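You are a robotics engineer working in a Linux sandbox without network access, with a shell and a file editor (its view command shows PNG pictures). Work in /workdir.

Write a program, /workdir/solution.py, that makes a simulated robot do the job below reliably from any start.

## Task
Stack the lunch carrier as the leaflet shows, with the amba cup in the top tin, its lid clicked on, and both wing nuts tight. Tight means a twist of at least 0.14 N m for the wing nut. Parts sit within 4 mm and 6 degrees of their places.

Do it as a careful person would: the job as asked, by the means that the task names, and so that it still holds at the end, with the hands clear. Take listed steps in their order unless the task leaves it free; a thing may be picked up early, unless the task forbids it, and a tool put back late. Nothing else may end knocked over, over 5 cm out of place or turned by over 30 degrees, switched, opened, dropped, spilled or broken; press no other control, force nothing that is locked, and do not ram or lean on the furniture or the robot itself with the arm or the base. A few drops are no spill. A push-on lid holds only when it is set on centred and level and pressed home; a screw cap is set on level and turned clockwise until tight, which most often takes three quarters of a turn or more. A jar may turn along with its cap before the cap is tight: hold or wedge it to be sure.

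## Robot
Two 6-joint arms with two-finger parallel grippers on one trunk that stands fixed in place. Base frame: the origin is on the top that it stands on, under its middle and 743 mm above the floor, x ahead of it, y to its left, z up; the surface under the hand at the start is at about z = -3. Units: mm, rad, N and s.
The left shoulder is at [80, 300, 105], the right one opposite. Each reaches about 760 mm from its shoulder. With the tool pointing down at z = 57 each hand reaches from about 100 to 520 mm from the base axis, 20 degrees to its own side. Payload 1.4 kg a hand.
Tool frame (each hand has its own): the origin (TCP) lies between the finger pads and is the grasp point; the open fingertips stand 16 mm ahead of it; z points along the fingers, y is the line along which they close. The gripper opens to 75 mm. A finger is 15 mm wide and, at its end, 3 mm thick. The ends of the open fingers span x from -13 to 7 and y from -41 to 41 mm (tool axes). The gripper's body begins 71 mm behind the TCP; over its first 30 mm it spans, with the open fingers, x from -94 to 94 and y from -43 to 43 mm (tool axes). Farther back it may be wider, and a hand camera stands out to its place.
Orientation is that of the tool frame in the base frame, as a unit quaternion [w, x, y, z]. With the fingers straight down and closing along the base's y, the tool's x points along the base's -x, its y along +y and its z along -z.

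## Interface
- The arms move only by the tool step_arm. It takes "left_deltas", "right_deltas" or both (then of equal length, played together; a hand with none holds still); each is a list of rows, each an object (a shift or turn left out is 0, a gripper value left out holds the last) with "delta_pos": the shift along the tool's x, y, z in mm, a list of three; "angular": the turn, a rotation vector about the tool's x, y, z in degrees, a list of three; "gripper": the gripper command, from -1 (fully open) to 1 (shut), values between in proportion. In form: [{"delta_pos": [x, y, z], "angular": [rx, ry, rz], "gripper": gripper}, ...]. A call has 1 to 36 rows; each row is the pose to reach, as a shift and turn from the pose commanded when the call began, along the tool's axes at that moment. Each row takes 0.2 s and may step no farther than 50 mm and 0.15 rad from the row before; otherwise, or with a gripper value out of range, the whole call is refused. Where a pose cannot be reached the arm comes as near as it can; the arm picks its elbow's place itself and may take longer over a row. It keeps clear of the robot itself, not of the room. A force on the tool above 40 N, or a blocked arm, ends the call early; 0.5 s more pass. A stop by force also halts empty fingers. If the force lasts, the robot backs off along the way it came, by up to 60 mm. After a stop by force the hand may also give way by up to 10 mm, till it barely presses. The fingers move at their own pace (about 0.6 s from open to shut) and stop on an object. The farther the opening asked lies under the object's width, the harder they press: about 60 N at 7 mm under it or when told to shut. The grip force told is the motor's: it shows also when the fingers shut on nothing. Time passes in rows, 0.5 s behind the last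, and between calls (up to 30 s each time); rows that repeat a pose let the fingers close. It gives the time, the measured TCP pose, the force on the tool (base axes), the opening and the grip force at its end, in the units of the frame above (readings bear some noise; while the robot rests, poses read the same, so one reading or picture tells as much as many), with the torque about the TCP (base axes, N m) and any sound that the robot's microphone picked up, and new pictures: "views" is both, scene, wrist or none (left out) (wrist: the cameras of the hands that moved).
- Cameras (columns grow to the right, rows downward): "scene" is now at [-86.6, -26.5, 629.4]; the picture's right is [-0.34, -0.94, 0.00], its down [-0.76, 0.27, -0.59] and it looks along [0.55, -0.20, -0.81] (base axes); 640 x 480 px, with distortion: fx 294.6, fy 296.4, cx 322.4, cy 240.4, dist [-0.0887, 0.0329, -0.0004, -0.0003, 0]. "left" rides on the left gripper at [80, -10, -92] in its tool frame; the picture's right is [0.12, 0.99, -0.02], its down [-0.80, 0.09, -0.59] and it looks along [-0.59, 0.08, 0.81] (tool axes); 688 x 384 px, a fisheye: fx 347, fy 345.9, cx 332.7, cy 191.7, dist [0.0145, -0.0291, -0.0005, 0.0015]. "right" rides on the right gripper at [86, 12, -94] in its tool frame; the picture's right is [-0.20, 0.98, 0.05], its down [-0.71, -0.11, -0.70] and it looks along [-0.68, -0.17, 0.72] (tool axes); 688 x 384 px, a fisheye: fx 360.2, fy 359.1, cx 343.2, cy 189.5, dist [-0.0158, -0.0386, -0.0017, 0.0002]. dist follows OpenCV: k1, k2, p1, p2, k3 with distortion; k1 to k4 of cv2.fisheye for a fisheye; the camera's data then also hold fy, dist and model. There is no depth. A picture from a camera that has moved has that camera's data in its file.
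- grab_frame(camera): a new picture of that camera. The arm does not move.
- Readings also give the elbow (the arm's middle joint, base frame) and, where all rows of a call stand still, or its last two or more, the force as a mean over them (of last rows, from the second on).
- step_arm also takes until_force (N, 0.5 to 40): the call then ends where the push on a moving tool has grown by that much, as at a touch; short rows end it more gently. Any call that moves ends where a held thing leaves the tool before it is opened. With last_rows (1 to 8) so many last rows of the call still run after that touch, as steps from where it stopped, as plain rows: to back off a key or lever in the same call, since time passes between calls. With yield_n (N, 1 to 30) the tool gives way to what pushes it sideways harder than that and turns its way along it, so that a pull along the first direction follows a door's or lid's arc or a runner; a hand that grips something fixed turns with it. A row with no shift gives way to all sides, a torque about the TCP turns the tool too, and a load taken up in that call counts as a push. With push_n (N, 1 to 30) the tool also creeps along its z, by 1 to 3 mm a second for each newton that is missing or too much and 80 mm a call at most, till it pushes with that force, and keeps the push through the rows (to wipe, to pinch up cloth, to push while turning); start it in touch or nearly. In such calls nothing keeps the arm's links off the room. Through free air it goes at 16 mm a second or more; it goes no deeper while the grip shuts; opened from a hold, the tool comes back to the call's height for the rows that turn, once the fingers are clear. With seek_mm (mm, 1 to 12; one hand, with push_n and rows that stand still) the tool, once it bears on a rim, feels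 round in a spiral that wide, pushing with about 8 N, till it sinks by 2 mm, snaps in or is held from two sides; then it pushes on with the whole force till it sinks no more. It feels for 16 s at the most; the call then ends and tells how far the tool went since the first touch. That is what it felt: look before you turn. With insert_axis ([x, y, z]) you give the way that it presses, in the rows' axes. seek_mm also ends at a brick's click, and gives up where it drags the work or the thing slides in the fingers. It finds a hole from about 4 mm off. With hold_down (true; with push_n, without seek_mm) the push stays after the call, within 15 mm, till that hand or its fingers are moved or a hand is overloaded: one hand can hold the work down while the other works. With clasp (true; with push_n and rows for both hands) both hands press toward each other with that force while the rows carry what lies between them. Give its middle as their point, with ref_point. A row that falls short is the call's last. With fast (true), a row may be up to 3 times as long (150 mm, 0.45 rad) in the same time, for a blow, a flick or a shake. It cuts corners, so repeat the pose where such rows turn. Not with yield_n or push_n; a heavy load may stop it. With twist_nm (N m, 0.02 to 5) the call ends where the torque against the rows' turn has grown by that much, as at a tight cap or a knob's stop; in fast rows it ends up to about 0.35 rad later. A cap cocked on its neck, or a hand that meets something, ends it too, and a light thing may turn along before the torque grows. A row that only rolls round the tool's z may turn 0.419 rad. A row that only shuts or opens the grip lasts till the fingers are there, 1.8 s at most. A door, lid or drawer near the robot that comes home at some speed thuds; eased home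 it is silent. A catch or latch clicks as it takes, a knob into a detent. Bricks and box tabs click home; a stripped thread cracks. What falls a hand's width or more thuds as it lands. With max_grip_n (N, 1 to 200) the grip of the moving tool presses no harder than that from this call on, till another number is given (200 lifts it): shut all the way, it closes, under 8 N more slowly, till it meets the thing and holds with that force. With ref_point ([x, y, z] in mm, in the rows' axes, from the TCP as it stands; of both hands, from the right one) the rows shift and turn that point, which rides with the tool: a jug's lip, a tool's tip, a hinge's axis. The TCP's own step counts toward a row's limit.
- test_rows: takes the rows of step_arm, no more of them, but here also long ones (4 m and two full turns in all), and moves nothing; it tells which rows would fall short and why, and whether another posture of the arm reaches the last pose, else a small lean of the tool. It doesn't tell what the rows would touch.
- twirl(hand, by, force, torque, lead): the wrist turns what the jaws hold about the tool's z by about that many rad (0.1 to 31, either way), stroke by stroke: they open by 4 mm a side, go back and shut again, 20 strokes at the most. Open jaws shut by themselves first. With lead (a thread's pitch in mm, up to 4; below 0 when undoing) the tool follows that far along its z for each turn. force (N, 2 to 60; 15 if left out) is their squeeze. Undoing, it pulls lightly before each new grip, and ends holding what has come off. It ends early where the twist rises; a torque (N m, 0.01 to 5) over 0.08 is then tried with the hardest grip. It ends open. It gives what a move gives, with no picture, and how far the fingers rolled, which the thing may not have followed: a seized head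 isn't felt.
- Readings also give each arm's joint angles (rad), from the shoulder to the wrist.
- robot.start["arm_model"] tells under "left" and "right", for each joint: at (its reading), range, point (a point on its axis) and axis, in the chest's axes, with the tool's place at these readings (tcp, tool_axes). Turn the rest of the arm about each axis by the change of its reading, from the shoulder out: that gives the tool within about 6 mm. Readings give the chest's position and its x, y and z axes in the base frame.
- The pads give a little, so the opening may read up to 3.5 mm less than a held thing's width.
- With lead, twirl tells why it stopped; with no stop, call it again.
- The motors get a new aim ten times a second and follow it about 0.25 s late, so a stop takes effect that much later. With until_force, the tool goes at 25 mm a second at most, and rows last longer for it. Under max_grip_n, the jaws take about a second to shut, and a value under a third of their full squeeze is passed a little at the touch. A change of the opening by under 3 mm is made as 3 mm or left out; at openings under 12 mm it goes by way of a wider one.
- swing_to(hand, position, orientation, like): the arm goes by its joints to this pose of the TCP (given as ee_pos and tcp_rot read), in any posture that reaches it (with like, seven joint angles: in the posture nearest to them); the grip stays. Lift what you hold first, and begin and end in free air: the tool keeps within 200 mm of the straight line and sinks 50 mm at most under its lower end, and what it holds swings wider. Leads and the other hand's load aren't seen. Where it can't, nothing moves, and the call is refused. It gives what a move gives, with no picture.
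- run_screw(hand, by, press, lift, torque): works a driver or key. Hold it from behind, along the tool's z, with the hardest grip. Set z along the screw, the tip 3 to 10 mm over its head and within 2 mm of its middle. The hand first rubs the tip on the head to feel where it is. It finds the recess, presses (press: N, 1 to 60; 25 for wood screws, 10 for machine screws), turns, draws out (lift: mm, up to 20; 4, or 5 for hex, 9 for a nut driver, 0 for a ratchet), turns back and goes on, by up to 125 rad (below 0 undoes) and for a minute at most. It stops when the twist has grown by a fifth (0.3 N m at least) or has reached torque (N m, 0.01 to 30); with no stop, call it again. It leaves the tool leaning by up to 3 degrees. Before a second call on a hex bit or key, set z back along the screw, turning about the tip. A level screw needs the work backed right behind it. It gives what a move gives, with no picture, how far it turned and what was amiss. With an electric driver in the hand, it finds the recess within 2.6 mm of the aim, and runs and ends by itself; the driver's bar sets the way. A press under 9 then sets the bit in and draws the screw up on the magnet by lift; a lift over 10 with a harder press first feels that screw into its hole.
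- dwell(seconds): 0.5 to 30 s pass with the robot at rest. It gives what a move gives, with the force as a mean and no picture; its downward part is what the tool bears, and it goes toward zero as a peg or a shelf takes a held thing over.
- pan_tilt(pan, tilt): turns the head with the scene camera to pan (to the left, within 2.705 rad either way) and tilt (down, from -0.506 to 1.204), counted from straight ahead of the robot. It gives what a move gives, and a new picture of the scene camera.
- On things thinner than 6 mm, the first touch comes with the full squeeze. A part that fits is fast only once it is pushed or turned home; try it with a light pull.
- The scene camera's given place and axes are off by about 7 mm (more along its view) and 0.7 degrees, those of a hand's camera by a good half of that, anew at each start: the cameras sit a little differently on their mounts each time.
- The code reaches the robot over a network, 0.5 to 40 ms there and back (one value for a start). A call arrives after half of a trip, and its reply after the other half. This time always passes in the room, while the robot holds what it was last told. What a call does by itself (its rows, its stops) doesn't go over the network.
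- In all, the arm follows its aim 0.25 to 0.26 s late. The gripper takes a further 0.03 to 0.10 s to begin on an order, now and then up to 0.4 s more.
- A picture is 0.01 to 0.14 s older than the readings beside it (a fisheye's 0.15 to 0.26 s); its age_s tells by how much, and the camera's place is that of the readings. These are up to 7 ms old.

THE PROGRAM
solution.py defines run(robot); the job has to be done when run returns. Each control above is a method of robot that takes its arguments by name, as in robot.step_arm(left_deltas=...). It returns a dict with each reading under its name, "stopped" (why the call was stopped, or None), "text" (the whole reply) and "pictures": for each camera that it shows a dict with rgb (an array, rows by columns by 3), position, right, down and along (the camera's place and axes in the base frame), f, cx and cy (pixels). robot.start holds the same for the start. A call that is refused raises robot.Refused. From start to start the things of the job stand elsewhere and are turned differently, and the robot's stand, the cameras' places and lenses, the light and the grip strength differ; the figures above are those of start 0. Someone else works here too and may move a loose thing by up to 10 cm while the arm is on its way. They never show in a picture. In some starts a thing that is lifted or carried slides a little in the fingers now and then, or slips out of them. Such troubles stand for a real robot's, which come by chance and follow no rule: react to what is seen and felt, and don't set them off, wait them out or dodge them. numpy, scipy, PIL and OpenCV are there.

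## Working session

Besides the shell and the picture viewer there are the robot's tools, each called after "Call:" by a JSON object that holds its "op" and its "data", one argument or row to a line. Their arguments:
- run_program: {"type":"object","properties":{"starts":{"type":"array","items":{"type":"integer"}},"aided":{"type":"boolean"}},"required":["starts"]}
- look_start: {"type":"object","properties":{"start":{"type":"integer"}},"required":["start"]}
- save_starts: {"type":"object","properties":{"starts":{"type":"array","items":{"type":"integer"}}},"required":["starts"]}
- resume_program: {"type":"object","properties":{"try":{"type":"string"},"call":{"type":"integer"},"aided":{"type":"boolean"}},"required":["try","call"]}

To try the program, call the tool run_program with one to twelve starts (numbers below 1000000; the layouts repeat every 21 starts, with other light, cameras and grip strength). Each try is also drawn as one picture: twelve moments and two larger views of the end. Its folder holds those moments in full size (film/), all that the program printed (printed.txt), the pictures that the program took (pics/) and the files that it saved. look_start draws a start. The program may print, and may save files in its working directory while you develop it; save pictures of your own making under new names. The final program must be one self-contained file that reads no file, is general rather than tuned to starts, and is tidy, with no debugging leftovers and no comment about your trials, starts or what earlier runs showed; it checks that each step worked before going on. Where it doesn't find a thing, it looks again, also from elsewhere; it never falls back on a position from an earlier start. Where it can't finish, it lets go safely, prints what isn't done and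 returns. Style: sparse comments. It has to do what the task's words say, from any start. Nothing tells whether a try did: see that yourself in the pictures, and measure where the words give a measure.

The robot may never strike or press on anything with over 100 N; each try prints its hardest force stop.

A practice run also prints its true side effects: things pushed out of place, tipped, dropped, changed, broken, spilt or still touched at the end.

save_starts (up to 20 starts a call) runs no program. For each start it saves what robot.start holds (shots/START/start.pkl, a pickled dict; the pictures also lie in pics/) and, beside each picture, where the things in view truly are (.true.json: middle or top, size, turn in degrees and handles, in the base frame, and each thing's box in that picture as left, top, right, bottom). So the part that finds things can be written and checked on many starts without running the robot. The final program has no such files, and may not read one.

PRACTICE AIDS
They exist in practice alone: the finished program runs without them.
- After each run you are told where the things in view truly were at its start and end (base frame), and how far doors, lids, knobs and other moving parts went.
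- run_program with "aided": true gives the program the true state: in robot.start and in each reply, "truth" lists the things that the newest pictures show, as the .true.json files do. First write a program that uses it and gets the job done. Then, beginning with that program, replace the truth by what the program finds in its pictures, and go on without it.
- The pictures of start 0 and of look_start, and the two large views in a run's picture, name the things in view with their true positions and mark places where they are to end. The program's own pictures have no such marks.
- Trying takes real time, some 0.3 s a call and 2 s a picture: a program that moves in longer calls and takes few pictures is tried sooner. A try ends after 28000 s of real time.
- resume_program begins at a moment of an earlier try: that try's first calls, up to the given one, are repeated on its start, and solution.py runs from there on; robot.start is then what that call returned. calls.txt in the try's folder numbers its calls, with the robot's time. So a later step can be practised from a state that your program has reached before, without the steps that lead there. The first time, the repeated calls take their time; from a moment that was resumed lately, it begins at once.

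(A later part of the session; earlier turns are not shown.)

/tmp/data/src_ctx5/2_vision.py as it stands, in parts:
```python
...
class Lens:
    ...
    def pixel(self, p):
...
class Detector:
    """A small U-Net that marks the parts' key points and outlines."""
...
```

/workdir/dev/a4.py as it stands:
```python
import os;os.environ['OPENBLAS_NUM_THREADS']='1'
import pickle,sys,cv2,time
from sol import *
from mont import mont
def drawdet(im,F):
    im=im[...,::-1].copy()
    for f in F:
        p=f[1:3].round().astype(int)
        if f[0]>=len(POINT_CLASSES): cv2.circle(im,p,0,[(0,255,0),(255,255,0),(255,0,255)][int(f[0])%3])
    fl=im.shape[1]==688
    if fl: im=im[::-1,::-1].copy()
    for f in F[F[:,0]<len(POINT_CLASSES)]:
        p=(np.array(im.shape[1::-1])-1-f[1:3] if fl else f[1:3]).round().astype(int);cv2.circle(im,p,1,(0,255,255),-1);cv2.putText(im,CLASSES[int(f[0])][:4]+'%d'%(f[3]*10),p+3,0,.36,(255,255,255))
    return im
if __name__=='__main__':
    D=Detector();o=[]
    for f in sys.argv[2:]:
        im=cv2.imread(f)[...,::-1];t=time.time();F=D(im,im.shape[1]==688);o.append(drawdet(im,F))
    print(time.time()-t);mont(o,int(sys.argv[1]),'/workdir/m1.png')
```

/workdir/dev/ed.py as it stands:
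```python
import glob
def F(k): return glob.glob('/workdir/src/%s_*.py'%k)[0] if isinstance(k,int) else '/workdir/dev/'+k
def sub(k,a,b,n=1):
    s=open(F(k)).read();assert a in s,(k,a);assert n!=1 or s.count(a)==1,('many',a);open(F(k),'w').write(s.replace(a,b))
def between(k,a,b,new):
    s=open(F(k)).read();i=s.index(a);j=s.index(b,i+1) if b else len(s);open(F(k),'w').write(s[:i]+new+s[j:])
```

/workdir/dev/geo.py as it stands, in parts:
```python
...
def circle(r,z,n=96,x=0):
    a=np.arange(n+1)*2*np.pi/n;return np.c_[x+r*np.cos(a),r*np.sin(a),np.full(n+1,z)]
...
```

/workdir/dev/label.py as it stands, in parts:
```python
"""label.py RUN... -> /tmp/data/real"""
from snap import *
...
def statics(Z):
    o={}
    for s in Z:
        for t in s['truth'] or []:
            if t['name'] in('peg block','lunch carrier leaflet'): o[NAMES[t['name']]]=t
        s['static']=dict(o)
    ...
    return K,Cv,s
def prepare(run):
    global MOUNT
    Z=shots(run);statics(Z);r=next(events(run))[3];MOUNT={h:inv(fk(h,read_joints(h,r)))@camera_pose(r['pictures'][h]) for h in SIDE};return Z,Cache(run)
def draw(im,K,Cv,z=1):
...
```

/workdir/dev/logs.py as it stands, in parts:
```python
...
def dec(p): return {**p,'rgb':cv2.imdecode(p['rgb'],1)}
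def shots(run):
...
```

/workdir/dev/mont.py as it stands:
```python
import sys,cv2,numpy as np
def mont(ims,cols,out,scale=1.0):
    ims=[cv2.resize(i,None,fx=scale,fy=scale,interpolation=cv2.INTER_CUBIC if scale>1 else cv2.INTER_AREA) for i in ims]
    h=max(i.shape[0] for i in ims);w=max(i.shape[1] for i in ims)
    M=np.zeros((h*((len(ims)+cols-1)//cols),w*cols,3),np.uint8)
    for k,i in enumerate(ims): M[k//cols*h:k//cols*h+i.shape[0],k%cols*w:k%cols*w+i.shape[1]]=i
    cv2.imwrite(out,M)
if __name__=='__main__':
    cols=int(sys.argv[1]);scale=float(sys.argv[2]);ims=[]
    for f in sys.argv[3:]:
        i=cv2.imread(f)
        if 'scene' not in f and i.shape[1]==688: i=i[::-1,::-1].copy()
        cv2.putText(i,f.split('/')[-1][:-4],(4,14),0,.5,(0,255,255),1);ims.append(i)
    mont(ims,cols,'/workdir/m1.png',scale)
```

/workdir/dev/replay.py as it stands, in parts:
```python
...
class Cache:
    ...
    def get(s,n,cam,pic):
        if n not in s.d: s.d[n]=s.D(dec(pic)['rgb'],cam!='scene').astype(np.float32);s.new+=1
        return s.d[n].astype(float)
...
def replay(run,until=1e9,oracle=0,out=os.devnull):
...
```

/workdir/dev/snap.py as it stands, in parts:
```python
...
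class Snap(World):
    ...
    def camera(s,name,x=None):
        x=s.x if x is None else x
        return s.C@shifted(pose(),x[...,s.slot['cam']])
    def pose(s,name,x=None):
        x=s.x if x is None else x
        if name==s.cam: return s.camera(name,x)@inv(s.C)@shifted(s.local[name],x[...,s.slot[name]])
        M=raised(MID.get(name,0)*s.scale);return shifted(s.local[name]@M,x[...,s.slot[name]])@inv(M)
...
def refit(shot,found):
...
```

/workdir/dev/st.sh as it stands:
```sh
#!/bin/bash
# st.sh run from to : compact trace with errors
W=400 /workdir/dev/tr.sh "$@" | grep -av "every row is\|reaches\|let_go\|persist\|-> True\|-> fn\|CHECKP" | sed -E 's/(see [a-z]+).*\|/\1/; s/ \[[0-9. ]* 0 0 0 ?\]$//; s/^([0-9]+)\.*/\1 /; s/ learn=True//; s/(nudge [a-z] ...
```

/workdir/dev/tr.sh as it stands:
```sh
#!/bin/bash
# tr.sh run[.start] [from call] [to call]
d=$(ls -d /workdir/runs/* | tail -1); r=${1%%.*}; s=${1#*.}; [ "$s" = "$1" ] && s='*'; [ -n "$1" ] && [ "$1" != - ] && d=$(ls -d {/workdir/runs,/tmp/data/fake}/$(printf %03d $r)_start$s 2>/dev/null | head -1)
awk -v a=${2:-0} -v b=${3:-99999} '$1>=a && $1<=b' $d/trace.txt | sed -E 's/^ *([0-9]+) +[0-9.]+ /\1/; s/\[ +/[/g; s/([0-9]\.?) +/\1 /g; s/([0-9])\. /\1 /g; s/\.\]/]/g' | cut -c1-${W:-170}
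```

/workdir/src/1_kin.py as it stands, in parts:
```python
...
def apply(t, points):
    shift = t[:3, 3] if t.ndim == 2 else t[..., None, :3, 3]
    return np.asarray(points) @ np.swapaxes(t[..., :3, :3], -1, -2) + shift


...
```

View /workdir/m1.png

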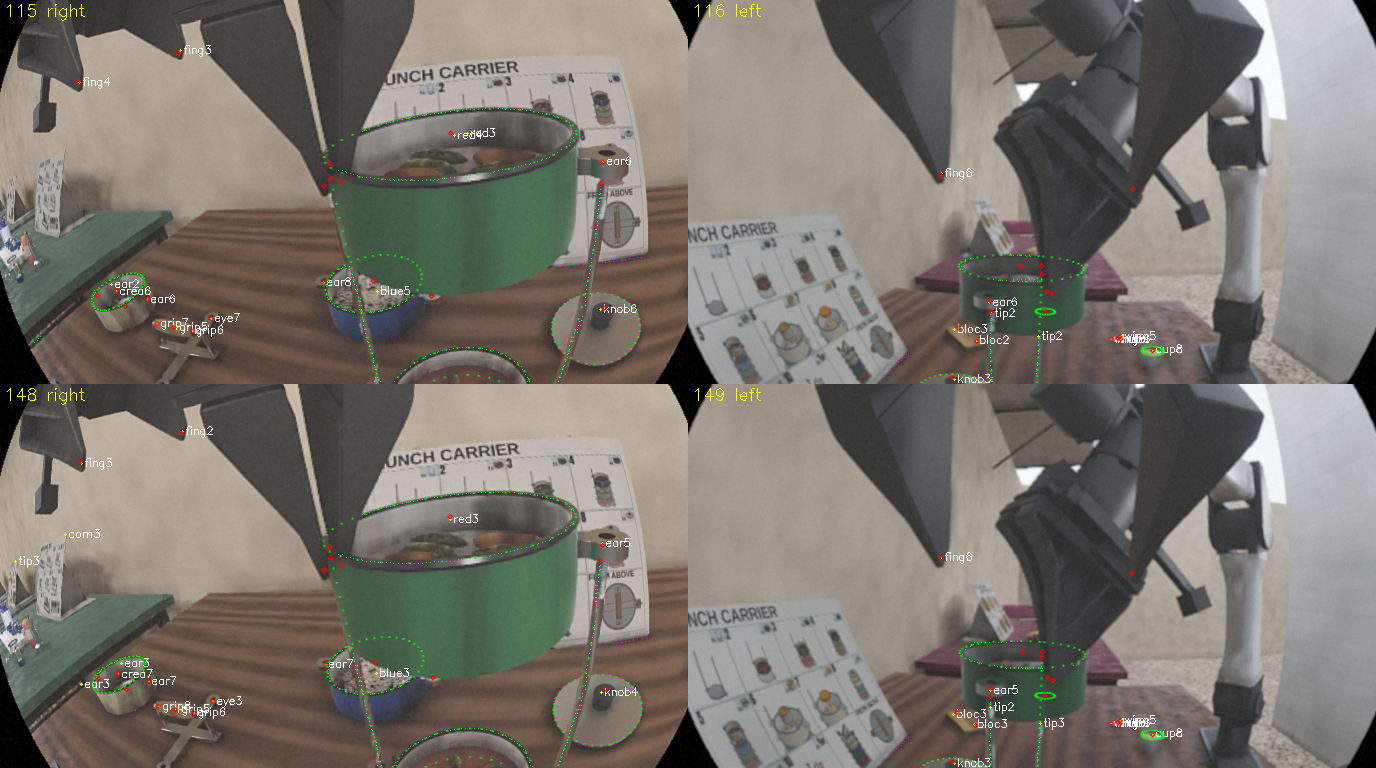

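```bash
cd /workdir/dev; cat snap.py | cut -c1-240; cat > crop.py <<'EOF'
"""crop.py RUN PART LABEL calls... : zoomed crops round the part's marks; red model, green truth refit, yellow detections"""
from label import *
from mont import mont
run,part,lab=sys.argv[1:4];Z,D=prepare(run);o=[];det=Detector()
for a in sys.argv[4:]:
    sh=min(Z,key=lambda s:abs(s['n']-int(a)));cam=sh['cam'];p=dec(sh['pic']);found=det(p['rgb'],cam!='scene');s=refit(sh,found);L=s.lens[cam]
    def pts(V,poses,k): return [(n,c,L.pixel(apply(V@poses[n],np.array(q)*k))) for n in poses if n in PARTS for c,q in PARTS[n].marks]
    A=pts(inv(sh['camera']),sh['poses'],sh['scale']);B=pts(inv(s.camera(cam)),{n:s.pose(n) for n in s.parent},s.scale)
    for n,c,u in A:
        if n==part and c==lab and (u>0).all() and (u<L.size).all():
            z=4;R=42;im=cv2.warpAffine(p['rgb'],np.array([[z,0,z*(R-u[0])],[0,z,z*(R-u[1])]]),(2*R*z,2*R*z),flags=cv2.INTER_CUBIC);im=(255*(im/255)**.7).astype(np.uint8)
            for P,col in(([v for *_,v in A],(255,0,0)),([v for *_,v in B],(0,255,0)),(found[:,1:3],(255,255,0))):
                for v in P: cv2.circle(im,np.clip((v-u+R)*z*16,-1e6,1e6).astype(int),32,col,-1,cv2.LINE_AA,4)
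            im=np.ascontiguousarray(im[::-1,::-1,::-1] if cam!='scene' else im[...,::-1]);cv2.putText(im,'%d %s'%(sh['n'],cam),(4,16),0,.55,(0,255,255));o.append(im)
o+=[o[0]*0]*(-len(o)%4);cv2.imwrite('/workdir/m1.png',np.vstack([np.hstack(o[i:i+4]) for i in range(0,len(o),4)]))
EOF
python3 crop.py 030.53 green ear 115 116 121 122
```

```text
"""Free fit of one logged picture against the truth."""
from logs import *
from h import NAMES,MID
import sol
RAW_SEE=sys.modules['h']._see
class Snap(World):
    def __init__(s,shot,found,cam_sigma):
        s.cam=shot['cam'];s.lens={s.cam:Lens({**shot['pic'],'rgb':np.zeros((480,640,0) if s.cam=='scene' else (384,688,0))})};s.detect=lambda *a:found
        s.gap={h:shot['reply'][h+'_finger_gap'] for h in SIDE};s.parent=dict(shot['parent']);s.local=dict(shot['poses']);s.C=shot['camera'];s.board_points=np.zeros((0,3))
        b={'scale':[.002],'table':[.1],'cam':cam_sigma,'shake':np.ones(6)};s.listed=set()
        for n,T in s.local.items():
            if n in SIDE: b[n]=spread(1.5,.01) if n==s.cam else spread(5,.03);continue
            c=apply(T,MID[n]*shot['scale']*UP);t=[t for t in shot['truth'] if NAMES.get(t['name'])==n.split()[-1] and norm(c-t['centre'])<(12 if n=='block' else 2.5)]
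            if t: s.listed.add(n);k=.003 if t[0]['tilt']==0 else .03;b[n]=spread(.35,(k,k,.006))
            else: b[n]=spread(3,.03)
            if n=='block': b[n]=spread(6,.1)
        ends=np.cumsum([len(v) for v in b.values()]);s.slot={k:slice(e-len(v),e) for (k,v),e in zip(b.items(),ends)}
        s.x=np.zeros(ends[-1]);s.x[:2]=shot['scale'],shot['table'];s.cov=np.diag(np.concatenate(list(b.values()))**2)
    def camera(s,name,x=None):
        x=s.x if x is None else x
        return s.C@shifted(pose(),x[...,s.slot['cam']])
    def pose(s,name,x=None):
        x=s.x if x is None else x
        if name==s.cam: return s.camera(name,x)@inv(s.C)@shifted(s.local[name],x[...,s.slot[name]])
        M=raised(MID.get(name,0)*s.scale);return shifted(s.local[name]@M,x[...,s.slot[name]])@inv(M)
    def discover(s,*a): pass
    def reconsider(s,*a): pass
    def fit(s): s.seen=RAW_SEE(s,s.cam,s.pic);return s
def refit(shot,found):
    best=None
    for k in (1,3,8):
        sh=shot
        for it in range(2):
            s=Snap(sh,found,spread(3,.015)*(k if it==0 else 1));s.pic={**shot['pic'],'rgb':None};s.fit();sh={**sh,'camera':s.camera(s.cam),'poses':{**sh['poses'],**({s.cam:s.pose(s.cam)} if s.cam in SIDE else {})}}
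        s.score=sum(s.seen.values());s.shot=sh
        if best is None or s.score>best.score+.5: best=s
        if k==1 and s.score>7: break
    return best
def detections(run,Z,tag='a'):
    f='/tmp/data/det/%s_%s.pkl'%(run,tag);os.makedirs('/tmp/data/det',exist_ok=True)
    if os.path.exists(f): return pickle.load(open(f,'rb'))
    D=Detector();o={s['n']:D(dec(s['pic'])['rgb'],s['cam']!='scene') for s in Z};pickle.dump(o,open(f,'wb'));return o
if __name__=='__main__':
  import time
  for run in sys.argv[1:]:
    t=time.time();Z=shots(run);F=detections(run,Z);print(len(Z),time.time()-t);out=[]
    for sh in Z:
        if sh['cam']=='scene': continue
        s=refit(sh,F[sh['n']]);c=s.slot['cam'];prior=np.diag(1/spread(3,.015)**2);info=np.linalg.inv(s.cov[c,c])-prior
        out.append(dict(n=sh['n'],cam=sh['cam'],C0=s.C,x=s.x[c],info=info,grad=(info+prior)@s.x[c],score=s.score,parts=sum(v>1 for v in s.seen.values()),told=camera_pose(sh['pic']),reply={k:v for k,v in sh['reply'].items() if k not in('pict
    pickle.dump(out,open('/tmp/data/det/%s_cams.pkl'%run,'wb'));print(time.time()-t)
```

View /workdir/m1.png

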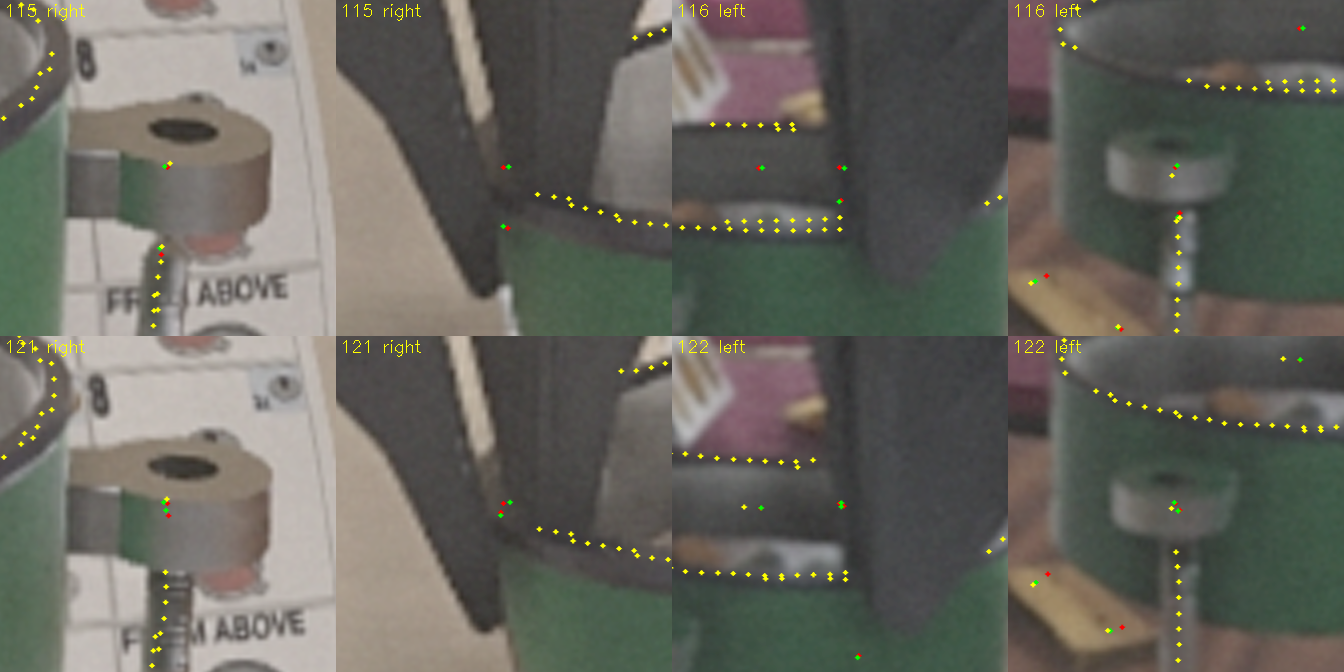

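```bash
cd /workdir/dev; pkill -f '[l]abel.py'; cat /tmp/data/label30.log; ls /tmp/data/real | grep -c '^030'; cat replay.py logs.py rel.py | cut -c1-250; grep -n "real" train.py | cut -c1-250
```

```text
030.43 815 kept 1 bad 814
2
"""Re-runs the filter over a logged run. replay(run, until, oracle) yields (n, world, event)."""
from logs import *
import h,types,hashlib
from h import S
TAG=hashlib.md5(WEIGHTS.encode()).hexdigest()[:6]
class Cache:
    def __init__(s,run):
        s.f='/tmp/data/det/%s_%s.pkl'%(os.path.basename(path(run))[:-4],TAG);s.d=pickle.load(open(s.f,'rb')) if os.path.exists(s.f) else {};s.D=Detector();s.new=0
    def get(s,n,cam,pic):
        if n not in s.d: s.d[n]=s.D(dec(pic)['rgb'],cam!='scene').astype(np.float32);s.new+=1
        return s.d[n].astype(float)
    def save(s):
        if s.new: pickle.dump(s.d,open(s.f,'wb'));s.new=0
def replay(run,until=1e9,oracle=0,out=os.devnull):
    tap=S.tap=types.SimpleNamespace(n=-1,t=0,truth=[],dump=lambda *a:None);S.out=open(out,'w');S.oracle=oracle;C=Cache(run);S.inner=0
    try:
        for e in events(run):
            if e[0]=='call':
                if tap.n>=until: break
                tap.n+=1;r=e[3];tap.t=r.get('t',0)
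                if r['pictures']: tap.truth=r.get('truth') or []
                if tap.n==0:
                    job=Job(types.SimpleNamespace(start={**r,'pictures':{c:dec(p) for c,p in r['pictures'].items()}}));w=job.world
                    w.detect=lambda *a:C.get(tap.n,e[1],r['pictures'][e[1]])
            elif e[0]=='op':
                try: getattr(w,e[1])(*((r,) if e[1]=='read' else e[2]))
                except KeyError: pass
            elif e[0]=='see':
                seen=w.see(e[1],r['pictures'][e[1]])
                P=e[2]['poses'];d=lambda a,b:min(norm((w.pose(a)-P[b])[:3,3]),60) if a in w.parent and b in P else 60
                if d(*NUTS)+d(*NUTS[::-1])<sum(d(n,n) for n in NUTS)-20:
                    a,b=NUTS;i=np.arange(len(w.x));i[w.slot[a]],i[w.slot[b]]=i[w.slot[b]].copy(),i[w.slot[a]].copy();w.x=w.x[i];w.cov=w.cov[i][:,i]
                    for D in('parent','local'): setattr(w,D,{{a:b,b:a}.get(k,k):v for k,v in getattr(w,D).items()})
                if tap.n in(4,14): job.space.find_board();job.space.widen()
                yield tap.n,job,e,seen
    finally: C.save()
def at(run,n,oracle=1):
    for _,job,_,_ in replay(run,n,oracle): pass
    return job
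import os;os.environ['OPENBLAS_NUM_THREADS']='1'
import pickle,glob,cv2,sys
from sol import *
np.set_printoptions(precision=2,suppress=True,linewidth=190)
def path(run):
    a=str(run).split('.');return sorted(glob.glob('/tmp/data/logs/%03d_start%s.pkl'%(int(a[0]),a[1] if len(a)>1 else '*')))[0]
def events(run):
    f=open(path(run),'rb')
    while True:
        try: yield pickle.load(f)
        except Exception: return
def dec(p): return {**p,'rgb':cv2.imdecode(p['rgb'],1)}
def shots(run):
    n=-1;out=[];last=None
    for e in events(run):
        if e[0]=='n': n=e[1]
        if e[0]=='call':
            n+=1;r=e[3]
            if 'left_ee_pos' in r: last=r
        if e[0]=='see': out.append(dict(n=n,cam=e[1],pic=r['pictures'][e[1]],truth=r.get('truth'),reply=last,**e[2]))
    return out
def load(name):
    return pickle.load(open('/tmp/data/ckpt/%s.pkl'%name,'rb'))
def moves(run):
    cmd={};out=[]
    for e in events(run):
        if e[0]=='cmd': cmd=dict(e[1])
        if e[0]!='call' or 'left_ee_pos' not in e[3]: continue
        _,name,kw,r=e
        if name=='swing_to': cmd[kw['hand']]=pose(kw['position'],Rotation.from_quat(np.roll(kw['orientation'],-1)).as_matrix())
        for h in SIDE:
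            if kw.get(h+'_deltas') and h in cmd:
                row=kw[h+'_deltas'][-1];q=read_joints(h,r);cmd[h]=cmd[h]@pose(row['delta_pos'],turn(np.radians(row['angular'])))
                if r['stopped']: cmd[h]=fk(h,q);continue
                tau=jacobian(h,q,fk(h,q)[:3,3]).T@np.r_[np.multiply(r[h+'_contact_force'],1e-3),r[h+'_moment']]
                out.append(dict(hand=h,q=q,qc=ik(h,cmd[h]),tau=tau,r=r))
    return out
"""rel.py RUNS: unaided replay; error of the held part against its base at the end of each align, and of the part against the hand at each grip"""
from replay import *
import re
for run in sys.argv[1:]:
    T=open(glob.glob('/workdir/runs/%s/trace.txt'%os.path.basename(path(run))[:-4])[0],errors='ignore').read().split('\n');marks={};cur=None
    for l in T:
        m=re.match(r' *(\d+) +\S+ \.*(align|pick|stroke) (second nut|\w+) (\w+)',l)
        if m: cur=m.groups()[1:]
        m=re.match(r' *(\d+) +\S+ \.*(slide.*mm=3|jaws \w+ 0)',l)
        if m and cur: marks[int(m[1])]=cur;cur=None
    o=[];st=[]
    for n,job,e,seen in replay(run,out='/tmp/data/fake/replay_%s.txt'%run):
        w=job.world
        if n in marks:
            kind,name,hand=marks[n]
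            if name not in w.parent: o.append('%d %s unknown'%(n,name));continue
            if kind=='align':
                a,b=h.err(w,name),h.err(w,SEATS[name].base)
                if a is not None and b is not None: d=a-b;o.append('%s@%d %.1f/%.0f/%.0f'%(name[:3].upper(),n,norm(d[:2]),d[2],d[3]))
            elif name in e[2]['poses']:
                P=e[2]['poses'];d=(inv(w.pose(name))@w.pose(hand))[:3,3];t=(inv(P[name])@P[hand])[:3,3];c=h.MID[name]*UP
                d=(apply(w.pose(name),c)-w.pose(hand)[:3,3])-(apply(P[name],c)-P[hand][:3,3])
                (st if kind=='stroke' else o).append(norm(d) if kind=='stroke' else '%s@%d %.0f'%(name[:3],n,norm(d)))
    print(run,' | '.join(o),'strokes',np.percentile(st or [0],(50,90,100)))
29:    def __init__(s,seed,real):
30:        s.rng=np.random.default_rng(seed);s.real=real;s.buf=[];s.t=0;z=s.rng.normal(size=(600,600,3)).astype(F4);s.noise=[]
36:        if time.time()>s.t: s.files=[glob.glob('/tmp/data/%s/*.lab'%d) for d in('syn','real')];s.t=time.time()+120
37:        real=len(s.files[1])>0 and rng.random()<s.real;f=s.files[int(real)];f=f[rng.integers(len(f))]
49:            x=cv2.warpAffine(im,np.c_[A,b],(N,N),flags=cv2.INTER_CUBIC).astype(F4);q=.5 if real else 1
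53:            if not real or rng.random()<.4: x=cv2.GaussianBlur(x,(0,0),U(.25,1.2*q+.1))
54:            if not real or rng.random()<.5: i,j=rng.integers(400,size=2);x+=s.noise[rng.integers(12)][i:i+N,j:j+N]*F4(U(.6,2.3)**2*q)
72:def work(i,arrs,name,secs,lr0,real,t0,levels):
73:    flat,mom,var=[np.frombuffer(a,F4) for a in arrs];loc=flat.copy();net=Net(loc,BN);feed=Feed([i,int(t0)],real);g=np.zeros(SIZE,F4);D=views(g);W=views(flat);M=views(mom);V=views(var);acc=np.zeros(8);step=0;last=time.time();gn=None
92:    name,start,secs,lr,real,procs=sys.argv[1:7];levels=float(sys.argv[7]) if len(sys.argv)>7 else 0
96:    P=[mp.Process(target=work,args=(i,arrs,name,float(secs),float(lr),float(real),time.time(),levels)) for i in range(int(procs))]
```

```bash
cd /workdir/dev; python3 - <<'EOF'
from ed import *
sub('label.py','''    Z=shots(run);statics(Z);''','''    Z=shots(run)
    if int(run.split('.')[0])>=30:
        from replay import replay
        for sh,(n,job,e,seen) in zip(Z+[None],replay(run,until,oracle=1)):
            w=job.world;assert n==sh['n'];sh['own']=dict(sh);sh.update(camera=w.camera(sh['cam']),poses={k:w.pose(k) for k in [*w.parent,*SIDE]},parent=dict(w.parent),scale=w.scale,table=w.table)
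    statics(Z);''')
sub('label.py','def prepare(run):','def prepare(run,until=1e9):')
sub('crop.py','prepare(run);','prepare(run,max(map(int,sys.argv[4:]))+1);')
sub('crop.py',"A=pts(inv(sh['camera']),sh['poses'],sh['scale'])","own=sh.get('own',sh);A=pts(inv(own['camera']),own['poses'],own['scale'])")
EOF
time python3 crop.py 030.53 green ear 115 116 121 122; cat > att.py <<'EOF'
"""att.py RUN: attempts per insertion"""
import sys,glob,re
for f in sorted(glob.glob('/workdir/runs/%03d_start*/trace.txt'%int(sys.argv[1]))):
    o=[]
    for l in open(f,errors='ignore'):
        m=re.match(r' *(\d+) +\S+ \.*(insert|align|feel_round|stroke|tighten) (\w\w)',l)
        if m:
            if m[2] in('insert','tighten'): o.append([m[3] if m[2]=='insert' else 'T',0,0])
            elif o: o[-1][2 if m[2]=='feel_round' else 1]+=1
    print(f.split('start')[1].split('/')[0],' '.join('%s%d%s'%(n,a,'f'*(a==b)) for n,a,b in o))
EOF
python3 att.py 30
```

```text
43 re1 gr3f bl2f cr2f cu1 ca1 li0f li2f ha1 nu6f nu1 T27 se3 T26
44 re2f gr1f bl1 cr2f cu1 ca1 li2f ha2f nu1f T25 se6 se6f se1f T25
46 re1 gr1f bl1f cr1 cu1 ca1 li1 ha1 nu1 T27 se1f T26
48 re1 gr2 bl1f cr1f cu1 ca1 li1 ha2f nu2f T29 se1 T30
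50 re1f gr6f gr3f bl6f bl2 bl3 cr1 cu1 ca1 li1f ha4
51 re2f gr6f gr1 bl6f bl1 cr1 cu1 ca1 li2 ha0f ha1f
53 re1 gr6f gr1 bl6f bl4 cr6f cr2 cu1 ca1 li1 ha1f nu1f T23 se2f T22
54 re1 gr1f bl2 cr2 cu1 ca2 li1 ha1 nu1f T24 se1 T25
55 re1 gr1 bl5 cr1 cu1 ca1 li1f ha6f nu1f T24 se1f T25
57 re1 gr1f bl6f bl1 cr3 cu1 ca1 li1 ha2f nu1f T31 se3 T1 T1 T1 T1 T1 T1 T2 T1
real	0m13.832s
user	0m12.978s
sys	0m0.514s
```

View /workdir/m1.png

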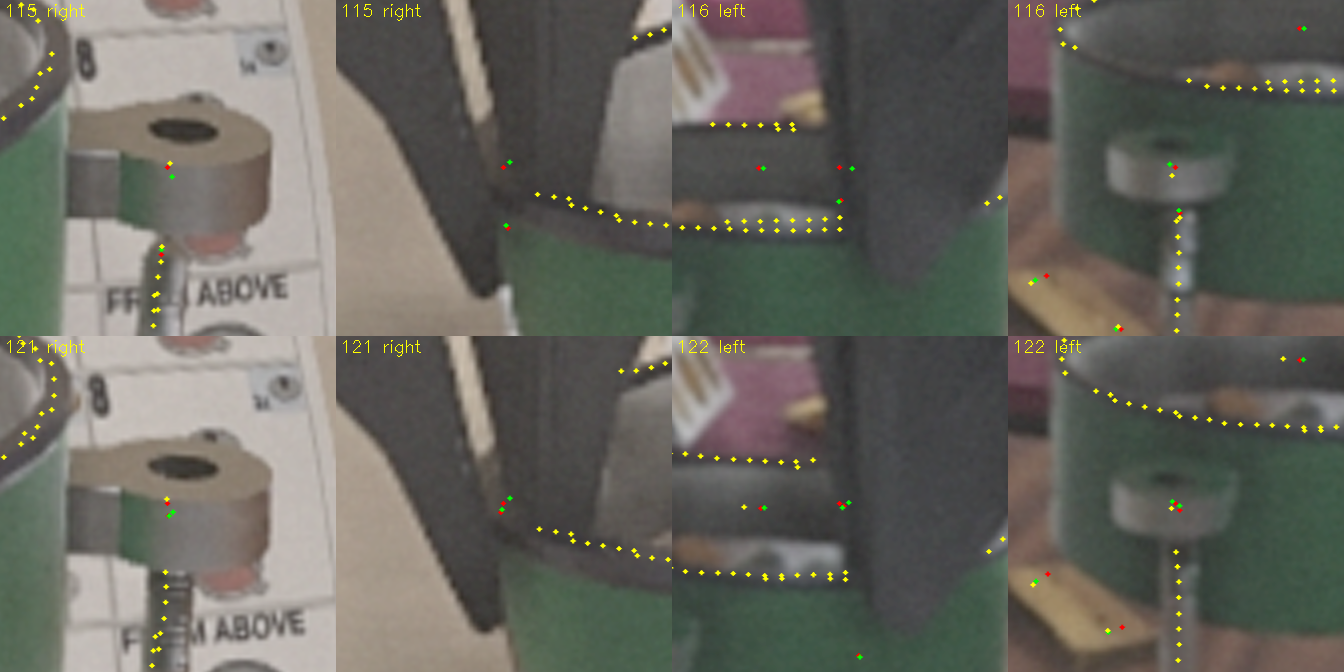

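```bash
cd /workdir/dev; (nohup python3 label.py 030.43 030.44 030.46 030.48 030.50 030.51 030.53 030.54 030.55 030.57 > /tmp/data/label30.log 2>&1 &); W=100 ./st.sh 30.57 1335 1402
```

```text
1335 see L frame[-5 1.5 0.5 0.2] second nut[0.7 1.5 1.5 -5.9];1335 slide R T[316 57 219]/-156 mm=3;1336 entered second nut R fn;1337 see R frame[-5.2 1.2 0.5 0.3] second nut[1.3 0.9 2 -6.3];1338 see L frame[-5 1.2 0.4 0.1] second nut[1.3 1 2 -6.3];1338  -> False;1338 feel_round second nut R T[332 58 203]/89;1339 entered second nut R fn;1340 see R frame[-5.3 1.3 0.4 0.2] second nut[1.4 0.4 1.8 -5.6];1341 see L frame[-5.1 1.3 0.4 0.1] second nut[1.3 0.4 1.8 -5.6];1341  -> False;1341 slide R T[316 57 232]/-159 mm=5;1342 align second nut R fn 0.8;1343 see R frame[-5.1 1.2 0.4 0.1] second nut[2.3 0.6 3 -6 ];1344 see L frame[-5.1 1.1 0.4 0.1] second nut[2.3 1.6 3 -6 ];1344 nudge R [0 -1.1 -5.3 -0 -0 0 ];1346 see R frame[-5 1.2 0.4 0.2] second nut[2.1 0.3 2.1 -6 ];1347 see L frame[-5 1.1 0.4 0.2] second nut[2 0.3 2 -6 ];1347 slide R T[316 57 219]/-157 mm=3;1348 entered second nut R fn;1349 see R frame[-5.3 1.1 0.3 0.3] second nut[1.5 -0.2 2.1 -6.2];1350 see L frame[-5.1 1.2 0.3 0.2] second nut[1.4 -0.1 2.1 -6.2];1350  -> False;1350 feel_round second nut R T[332 58 203]/89;1351 entered second nut R fn;1352 see R frame[-5.4 1.2 0.3 0.3] second nut[1.8 -0.2 2 -6.2];1353 see L frame[-5.2 1.2 0.3 0.2] second nut[1.8 -0.2 2 -6.2];1353  -> False;1353 slide R T[315 57 232]/-158 mm=5;1354 align second nut R fn 0.8;1355 see R frame[-5.2 1.3 0.3 0.3] second nut[2.1 1.1 2.3 -5.8];1356 see L frame[-5.2 1.2 0.3 0.2] second nut[2.1 1.1 2.3 -5.8];1356 nudge R [0.8 -0.5 -4.6 -0 -0 -0 ];1358 see R frame[-5.3 1.1 0.3 0.3] second nut[2.5 0.4 2.2 -6.2];1359 see L frame[-5.4 1.1 0.3 0.3] second nut[2.4 0.4 2.2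 -6.2];1359 slide R T[315 57 219]/-158 mm=3;1360 entered second nut R fn;1361 see R frame[-5.5 1.2 0.3 0.4] second nut[2.3 -0.5 2.5 -5.1];1362 see L frame[-5.3 1.1 0.3 0.3] second nut[2.3 -0.5 2.5 -5.1];1362 release second nut R frame;1363 jaws R 43.4;1364 ! step_arm  heard: thud;1364  -> 43.2;1364 withdraw R [0 0 1];1364 slide R T[314 58 261]/-160;1366 see R frame[-6.1 1.7 0.5 1.4] second nut[-5.5 134.4 6.8 42 ];1367 see L frame[-5.1 1.4 0.5 0.2] second nut[-2.3 134.1 6.9 40.8];1367 sits second nut;1367 DONE fitting the second nut [([337.0, -76.0, 207.0], 49.0, 0), ([161.0, 161.0, 1.0], -151.0, 0);1367 locate second nut None;1367 tighten second nut;1367 steady second nut;1367 travel L T[250 480 230]/-137 rest=1;1368 travel R T[250 -480 230]/137 rest=1;1369 travel R T[330 -125 134]/-90 45;1370 watch R [[331.2 -73.3 113.7]] A(1, 4, 4) (0.3,0.9);1370 go_and_see L [[331.2 -73.3 113.7]] 150 (0.3,0.9) [19.2 124.5 36.3] A(2, 6);1370 travel L T[236 -38 243]/178 75;1372 see L frame[-5.1 0.9 0.3 0.5] second nut[-3.8 134 6.4 41.1];1373 see R frame[-4.7 0.5 0.2 0.1] second nut[-3 133.5 6.3 40.6];1373 slide R T[332 -104 125]/-90;1375 see L frame[-4.7 0.8 0.1 0.4] second nut[-3.6 133.9 6.3 41 ];1376 see R frame[-4.6 1.5 0.2 0.1] second nut[-3.1 134.5 6.4 40.7];1376 slide R T[333 -92 121]/-90;1377 close_in R fn {};1377 slide R T[333 -83 117]/-90 5;1379 see L frame[-4.6 1.6 0.2 0.3] second nut[-3.4 134.7 6.3 40.8];1380 see R frame[-4.6 1.9 0.2 0.2] second nut[-3.2 134.9 6.4 40.7];1380 nudge R [-2.3 0.6 -2.6 -0 0 -0 ];1382 see L frame[-4.7 1.9 0.2 0.2] second nut[-3.4 134.9 6.4 40.8];1383 see R frame[-4.6 1.8 0.3 0.2] second nut[-3.3 134.8 6.4 40.8];1383 nudge R [1.9 1.2 0.8 0 -0 0 ];1385 see L frame[-4.6 1.8 0.3 0.3] second nut[-3.4 134.9 6.4 40.9];1386 see R frame[-4.6 1.9 0.3 0.3] second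 nut[-3.4 134.9 6.4 40.9];1386 jaws R 0 max_grip_n=200;1387  -> 17.7;1388 see L frame[-4.5 2 0.3 0.2] second nut[-3.2 135 6.4 40.7];1389 see R frame[-4.6 1.6 0.3 0.8] second nut[-4.1 134.5 6.5 41.4];1389 go_and_see L [332.9 58.5 214.5] 160 (0.4,0.8);1389 travel L T[317 69 251]/-158 75;1391 see L frame[-4.5 1.4 0.3 0.9] second nut[-4.1 134.2 6.6 41.5];1391  -> L;1391 stroke second nut L;1391 travel L T[326 58 240]/-179 44 margin=5;1393 see L frame[-4.5 1.4 0.3 0.9] second nut[-4.2 134 6.8 41.5];1393 close_in L fn (left);1393 slide L T[326 58 224]/-179 5;1395 see L frame[-4.4 1.4 0.4 1 ] second nut[-4.3 133.9 6.8 41.6];1395 jaws L 0 max_grip_n=200;1396  -> 4.6;1397 jaws L 44;1398  -> 44.4;1398 withdraw L [0 0 1] 16;1398 slide L T[327 59 239]/-179;1400 see L frame[-5.6 1.4 0.4 1.9] second nut[-5.8 133.1 7.3 42.5];1401 see R frame[-6 1.5 0.4 1.5] second nut[-5.5 133.3 7.3 42.1];1401 TROUBLE the fingers missed the second nut;1401 recover;1401 jaws R 45;1402  -> 44.6;1402 withdraw R [-0 -0.9 0.4];1402 slide R T[335 -120 133]/-90;
```

```bash
cd /workdir/dev; python3 view.py 030.57 2 mdz 1334 1335 1358 1359
```

```text
(no output)
```

View /workdir/m1.png

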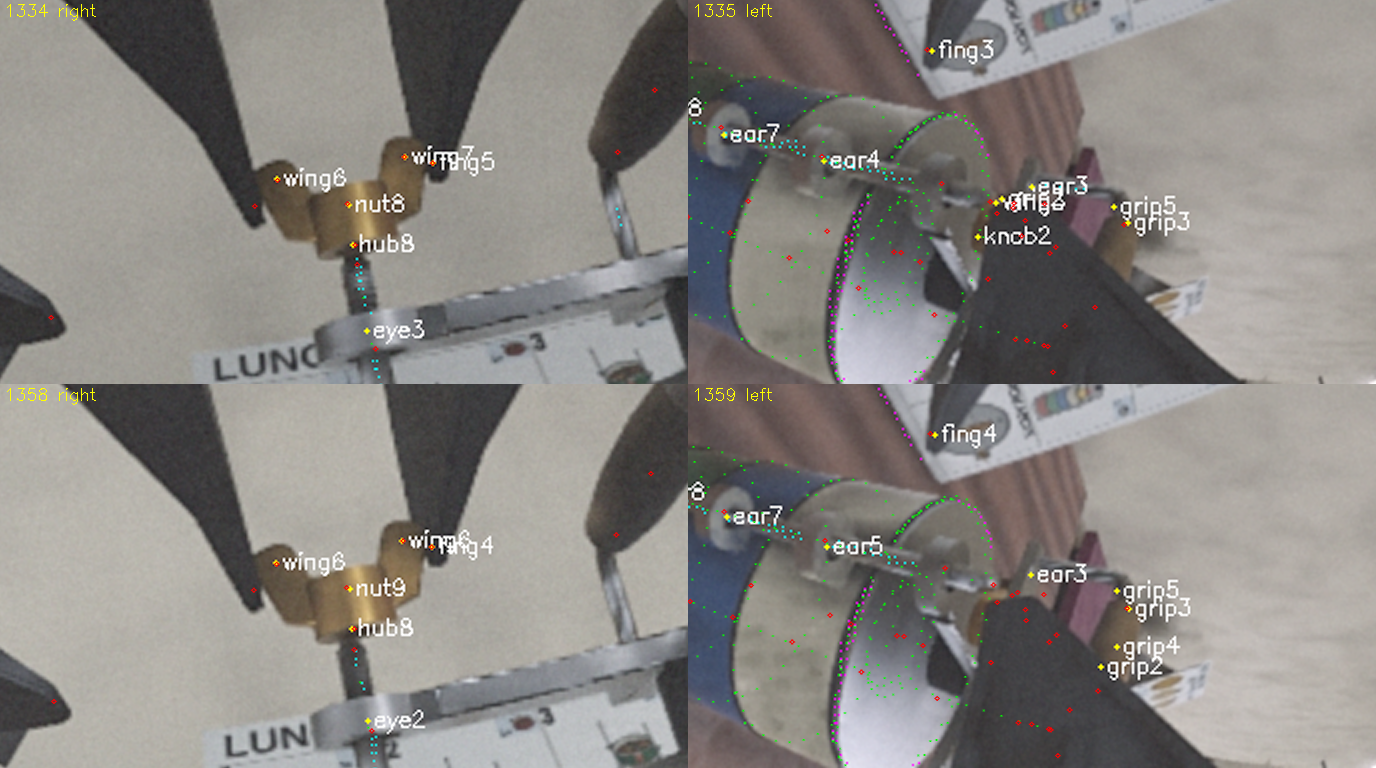

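```bash
cd /workdir/dev; W=100 ./st.sh 30.51 856 890; echo; W=100 ./st.sh 30.46 46 82; python3 view.py 030.51 2 mdz 876 885; cp ../m1.png /tmp/a.png; python3 view.py 030.46 2 md 68 79; python3 -c "
import cv2,numpy as np
a=cv2.imread('/tmp/a.png');b=cv2.imread('/workdir/m1.png');cv2.imwrite('/workdir/m1.png',np.vstack([a,cv2.resize(b,(a.shape[1],a.shape[0]))]))"
```

```text
856 see R frame[1.5 0 0.5 0.2] handle[0 -0.7 0.2 -1.9];856 sits handle;856 DONE fitting the handle [([336.0, 51.0, 213.0], 105.0, 0)] [([335.0, 50.0, 101.0], -76.0, 0)];856 locate nut None;856 face [471.4 -537.2 5.3];856 gaze -0.784 0.686;857 see scene frame[1.5 -0.2 0.6 0.4];857 stack nut;857 take nut {};857 stage nut {};857 free_places nut (300,-269) 2000;857  -> A(2000, 4, 4);857 shift nut A(80, 4, 4) A(80,);857 pick nut R T[-4 11 5]/-141;857 travel L T[250 480 230]/-137 rest=1;859 travel R T[479 -563 58]/157 46.6;861 see R frame[1.5 -0.2 0.6 0.4] nut[1.5 0.5 1 7.8];861 slide R T[472 -550 36]/153;863 JUMP nut [480.8 -546.2];863 see R frame[1.5 -0.2 0.6 0.4] nut[7.3 -4.8 2.6 2.2];863 TROUBLE the nut lies otherwise than expected;863 recover;863 travel R T[250 -480 230]/137 rest=1;864 sweep;864 gaze -1.15 0.95;865 see scene frame[1.8 -0.3 0.7 0.4] nut[5.9 -4.7 2 2.6];865 gaze -0.4 0.95;866 see scene frame[1.9 -0.5 0.7 0.4] nut[5.5 -4.3 1.3 2.7];866 gaze 0.4 0.95;867 see scene frame[2 -0.5 0.7 0.3] nut[5.5 -4.3 1.3 2.7];867 gaze 1.15 0.95;868 see scene frame[1.9 -0.5 0.7 0.4] nut[5.5 -4.3 1.3 2.7];868 locate nut the nut lies otherwise than expected;868 face [473.7 -537 3.7];868 gaze -0.79 0.631;869 see scene frame[1.9 -0.6 0.8 0.4] nut[5.1 -4.2 1.4 2.9];869 stack nut;869 take nut {};869 stage nut {};869 free_places nut (300,-268) 2000;869  -> A(2000, 4, 4);869 shift nut A(80, 4, 4) A(80,);869 pick nut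 R T[-3 12 10]/-165;870 travel R T[457 -555 57]/-162 46.6;872 see R frame[1.9 -0.5 0.8 0.4] nut[6.3 -2 1.8 0.7];872 slide R T[467 -549 36]/-164;874 see R frame[1.9 -0.6 0.8 0.4] nut[7.3 -2.6 1.4 0.2];874 slide R T[472 -547 25]/-165;876 see R frame[1.9 -0.6 0.8 0.4] nut[6.2 -2.3 1.7 0.2];876 close_in R fn (right);876 slide R T[474 -545 16]/-165 5;878 see R frame[1.9 -0.6 0.8 0.4] nut[6.3 -2.4 1.9 0.3];878 nudge R [-7 9.4 -6.4 0 0 -0 ];880 see R frame[1.9 -0.6 0.8 0.4] nut[6.1 -2.3 1.9 0.1];880 nudge R [-2 2.6 -8.5 -0 0 -0 ];882 see R frame[1.9 -0.6 0.8 0.4] nut[6.2 -2.7 1.9 0.2];882 nudge R [-6.7 3.6 -7.4 -0 0 -0 ];884 see R frame[1.9 -0.6 0.8 0.4] nut[6.1 -2.7 2 -0 ];884 nudge R [-6.3 5.1 -6.4 -0 0 -0 ];885 jaws R 0 max_grip_n=40;886  -> 8.8;886 jaws R 46.6;887  -> 46.8;887 TROUBLE the fingers missed the nut;887 recover;887 travel R T[250 -480 230]/137 rest=1;888 sweep;888 gaze -1.15 0.95;889 see scene frame[2 -0.6 0.8 0.4] nut[1.9 -1.9 2.2 12.5];889 gaze -0.4 0.95;890 see scene frame[2 -0.7 0.8 0.4] nut[1.3 -2.5 2.4 11.9];890 gaze 0.4 0.95;

46 see R frame[-2 -1.8 -0.2 -0.5];46 DONE standing the frame within reach [([293.0, 63.0, 98.0], -89.0, 0)] [([293.0, 63.0, 98.0], -89;46 locate red None;46 face [663.9 526.6 -7.9];46 gaze 0.565 0.61;47 see scene frame[-2.4 -1.9 -0.2 -0.2] red[-8 -5.6 0.2 3.4];47 stack red;47 take red {};47 pick red L T[-8 52 46]/180;47 travel R T[250 -480 230]/137 rest=1;49 travel L T[602 496 69]/-115 24.9;51 see L frame[-1.7 -1.2 0.3 -0.1] red[-6.6 -1 0.5 2.5];51 slide L T[610 525 53]/-116;53 see L frame[-1.7 -1.2 0.2 -0.1] red[-5.9 0.4 0.3 2.4];53 slide L T[613 538 45]/-116;55 see L frame[-1.6 -1.1 0.1 -0.1] red[-5.5 1 0.3 2.7];55 close_in L fn (left);55 slide L T[616 549 38]/-116 5;57 see L frame[-1.6 -1.1 0.1 -0.1] red[-5.9 0.9 0.2 2.9];57 nudge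 L [-9.2 2.5 -26.8 -0 0.1 0 ];57 TROUBLE things lie otherwise than expected;57 recover;57 travel L T[250 480 230]/-137 rest=1;58 sweep;58 gaze -1.15 0.95;59 see scene frame[-1.6 -1.3 0 -0.1] red[-5.9 0.9 0.2 2.9];59 gaze -0.4 0.95;60 see scene frame[-1.8 -0.9 -0.1 0 ] red[-5 -0.6 0.1 2.5];60 gaze 0.4 0.95;61 see scene frame[-2 -0.8 -0.1 0.2] red[-4.8 -1 0.1 2.5];61 gaze 1.15 0.95;62 see scene frame[-2.2 -0.7 -0.1 0 ] red[-4.8 -0.6 0.2 2.5];62 locate red things lie otherwise than expected;62 face [667.1 531.4 -7.9];62 gaze 0.525 0.606;63 see scene frame[-2.4 -0.9 -0.1 -0.1] red[-5 -0.6 0.1 2.5];63 stack red;63 take red {};63 pick red L T[-8 52 46]/180;64 travel L T[605 502 69]/-116 24.9;66 see L frame[-2.4 -0.9 -0.1 -0.1] red[-5.1 -0.4 0.2 2.9];66 slide L T[611 525 53]/-116;68 see L frame[-2.4 -0.9 -0.1 -0.1] red[-4.6 -1.1 0.1 2.7];68 slide L T[614 538 45]/-116;70 see L frame[-2.4 -0.9 0 -0.1] red[-4.2 -1.1 0.2 2.5];70 close_in L fn (left);70 slide L T[617 548 38]/-116 5;72 see L frame[-2.3 -0.9 -0 -0.1] red[-3.1 0 0.1 2.2];72 nudge L [4.6 6.7 -0.1 0 -0 0 ];74 see L frame[-2.3 -0.9 -0.1 -0.1] red[-3.1 0.1 0.1 2.2];74 nudge L [-6.3 0.1 -9.9 -0 0 -0 ];76 see L frame[-2.3 -0.8 -0.1 -0.1] red[-3 0.2 0 2.3];76 nudge L [-6 0.2 -10.8 -0 0.1 -0 ];78 see L frame[-2.2 -0.8 -0.2 -0.1] red[-3 0.3 -0 2.3];78 nudge L [-5.8 0.2 -12.8 -0 0.1 0 ];79 jaws L 0 max_grip_n=200;80  -> 0;80 jaws L 24.9;81  -> 24.9;81 TROUBLE the fingers missed the red;81 recover;81 travel L T[250 480 230]/-137 rest=1;82 sweep;82 gaze -1.15 0.95;
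```

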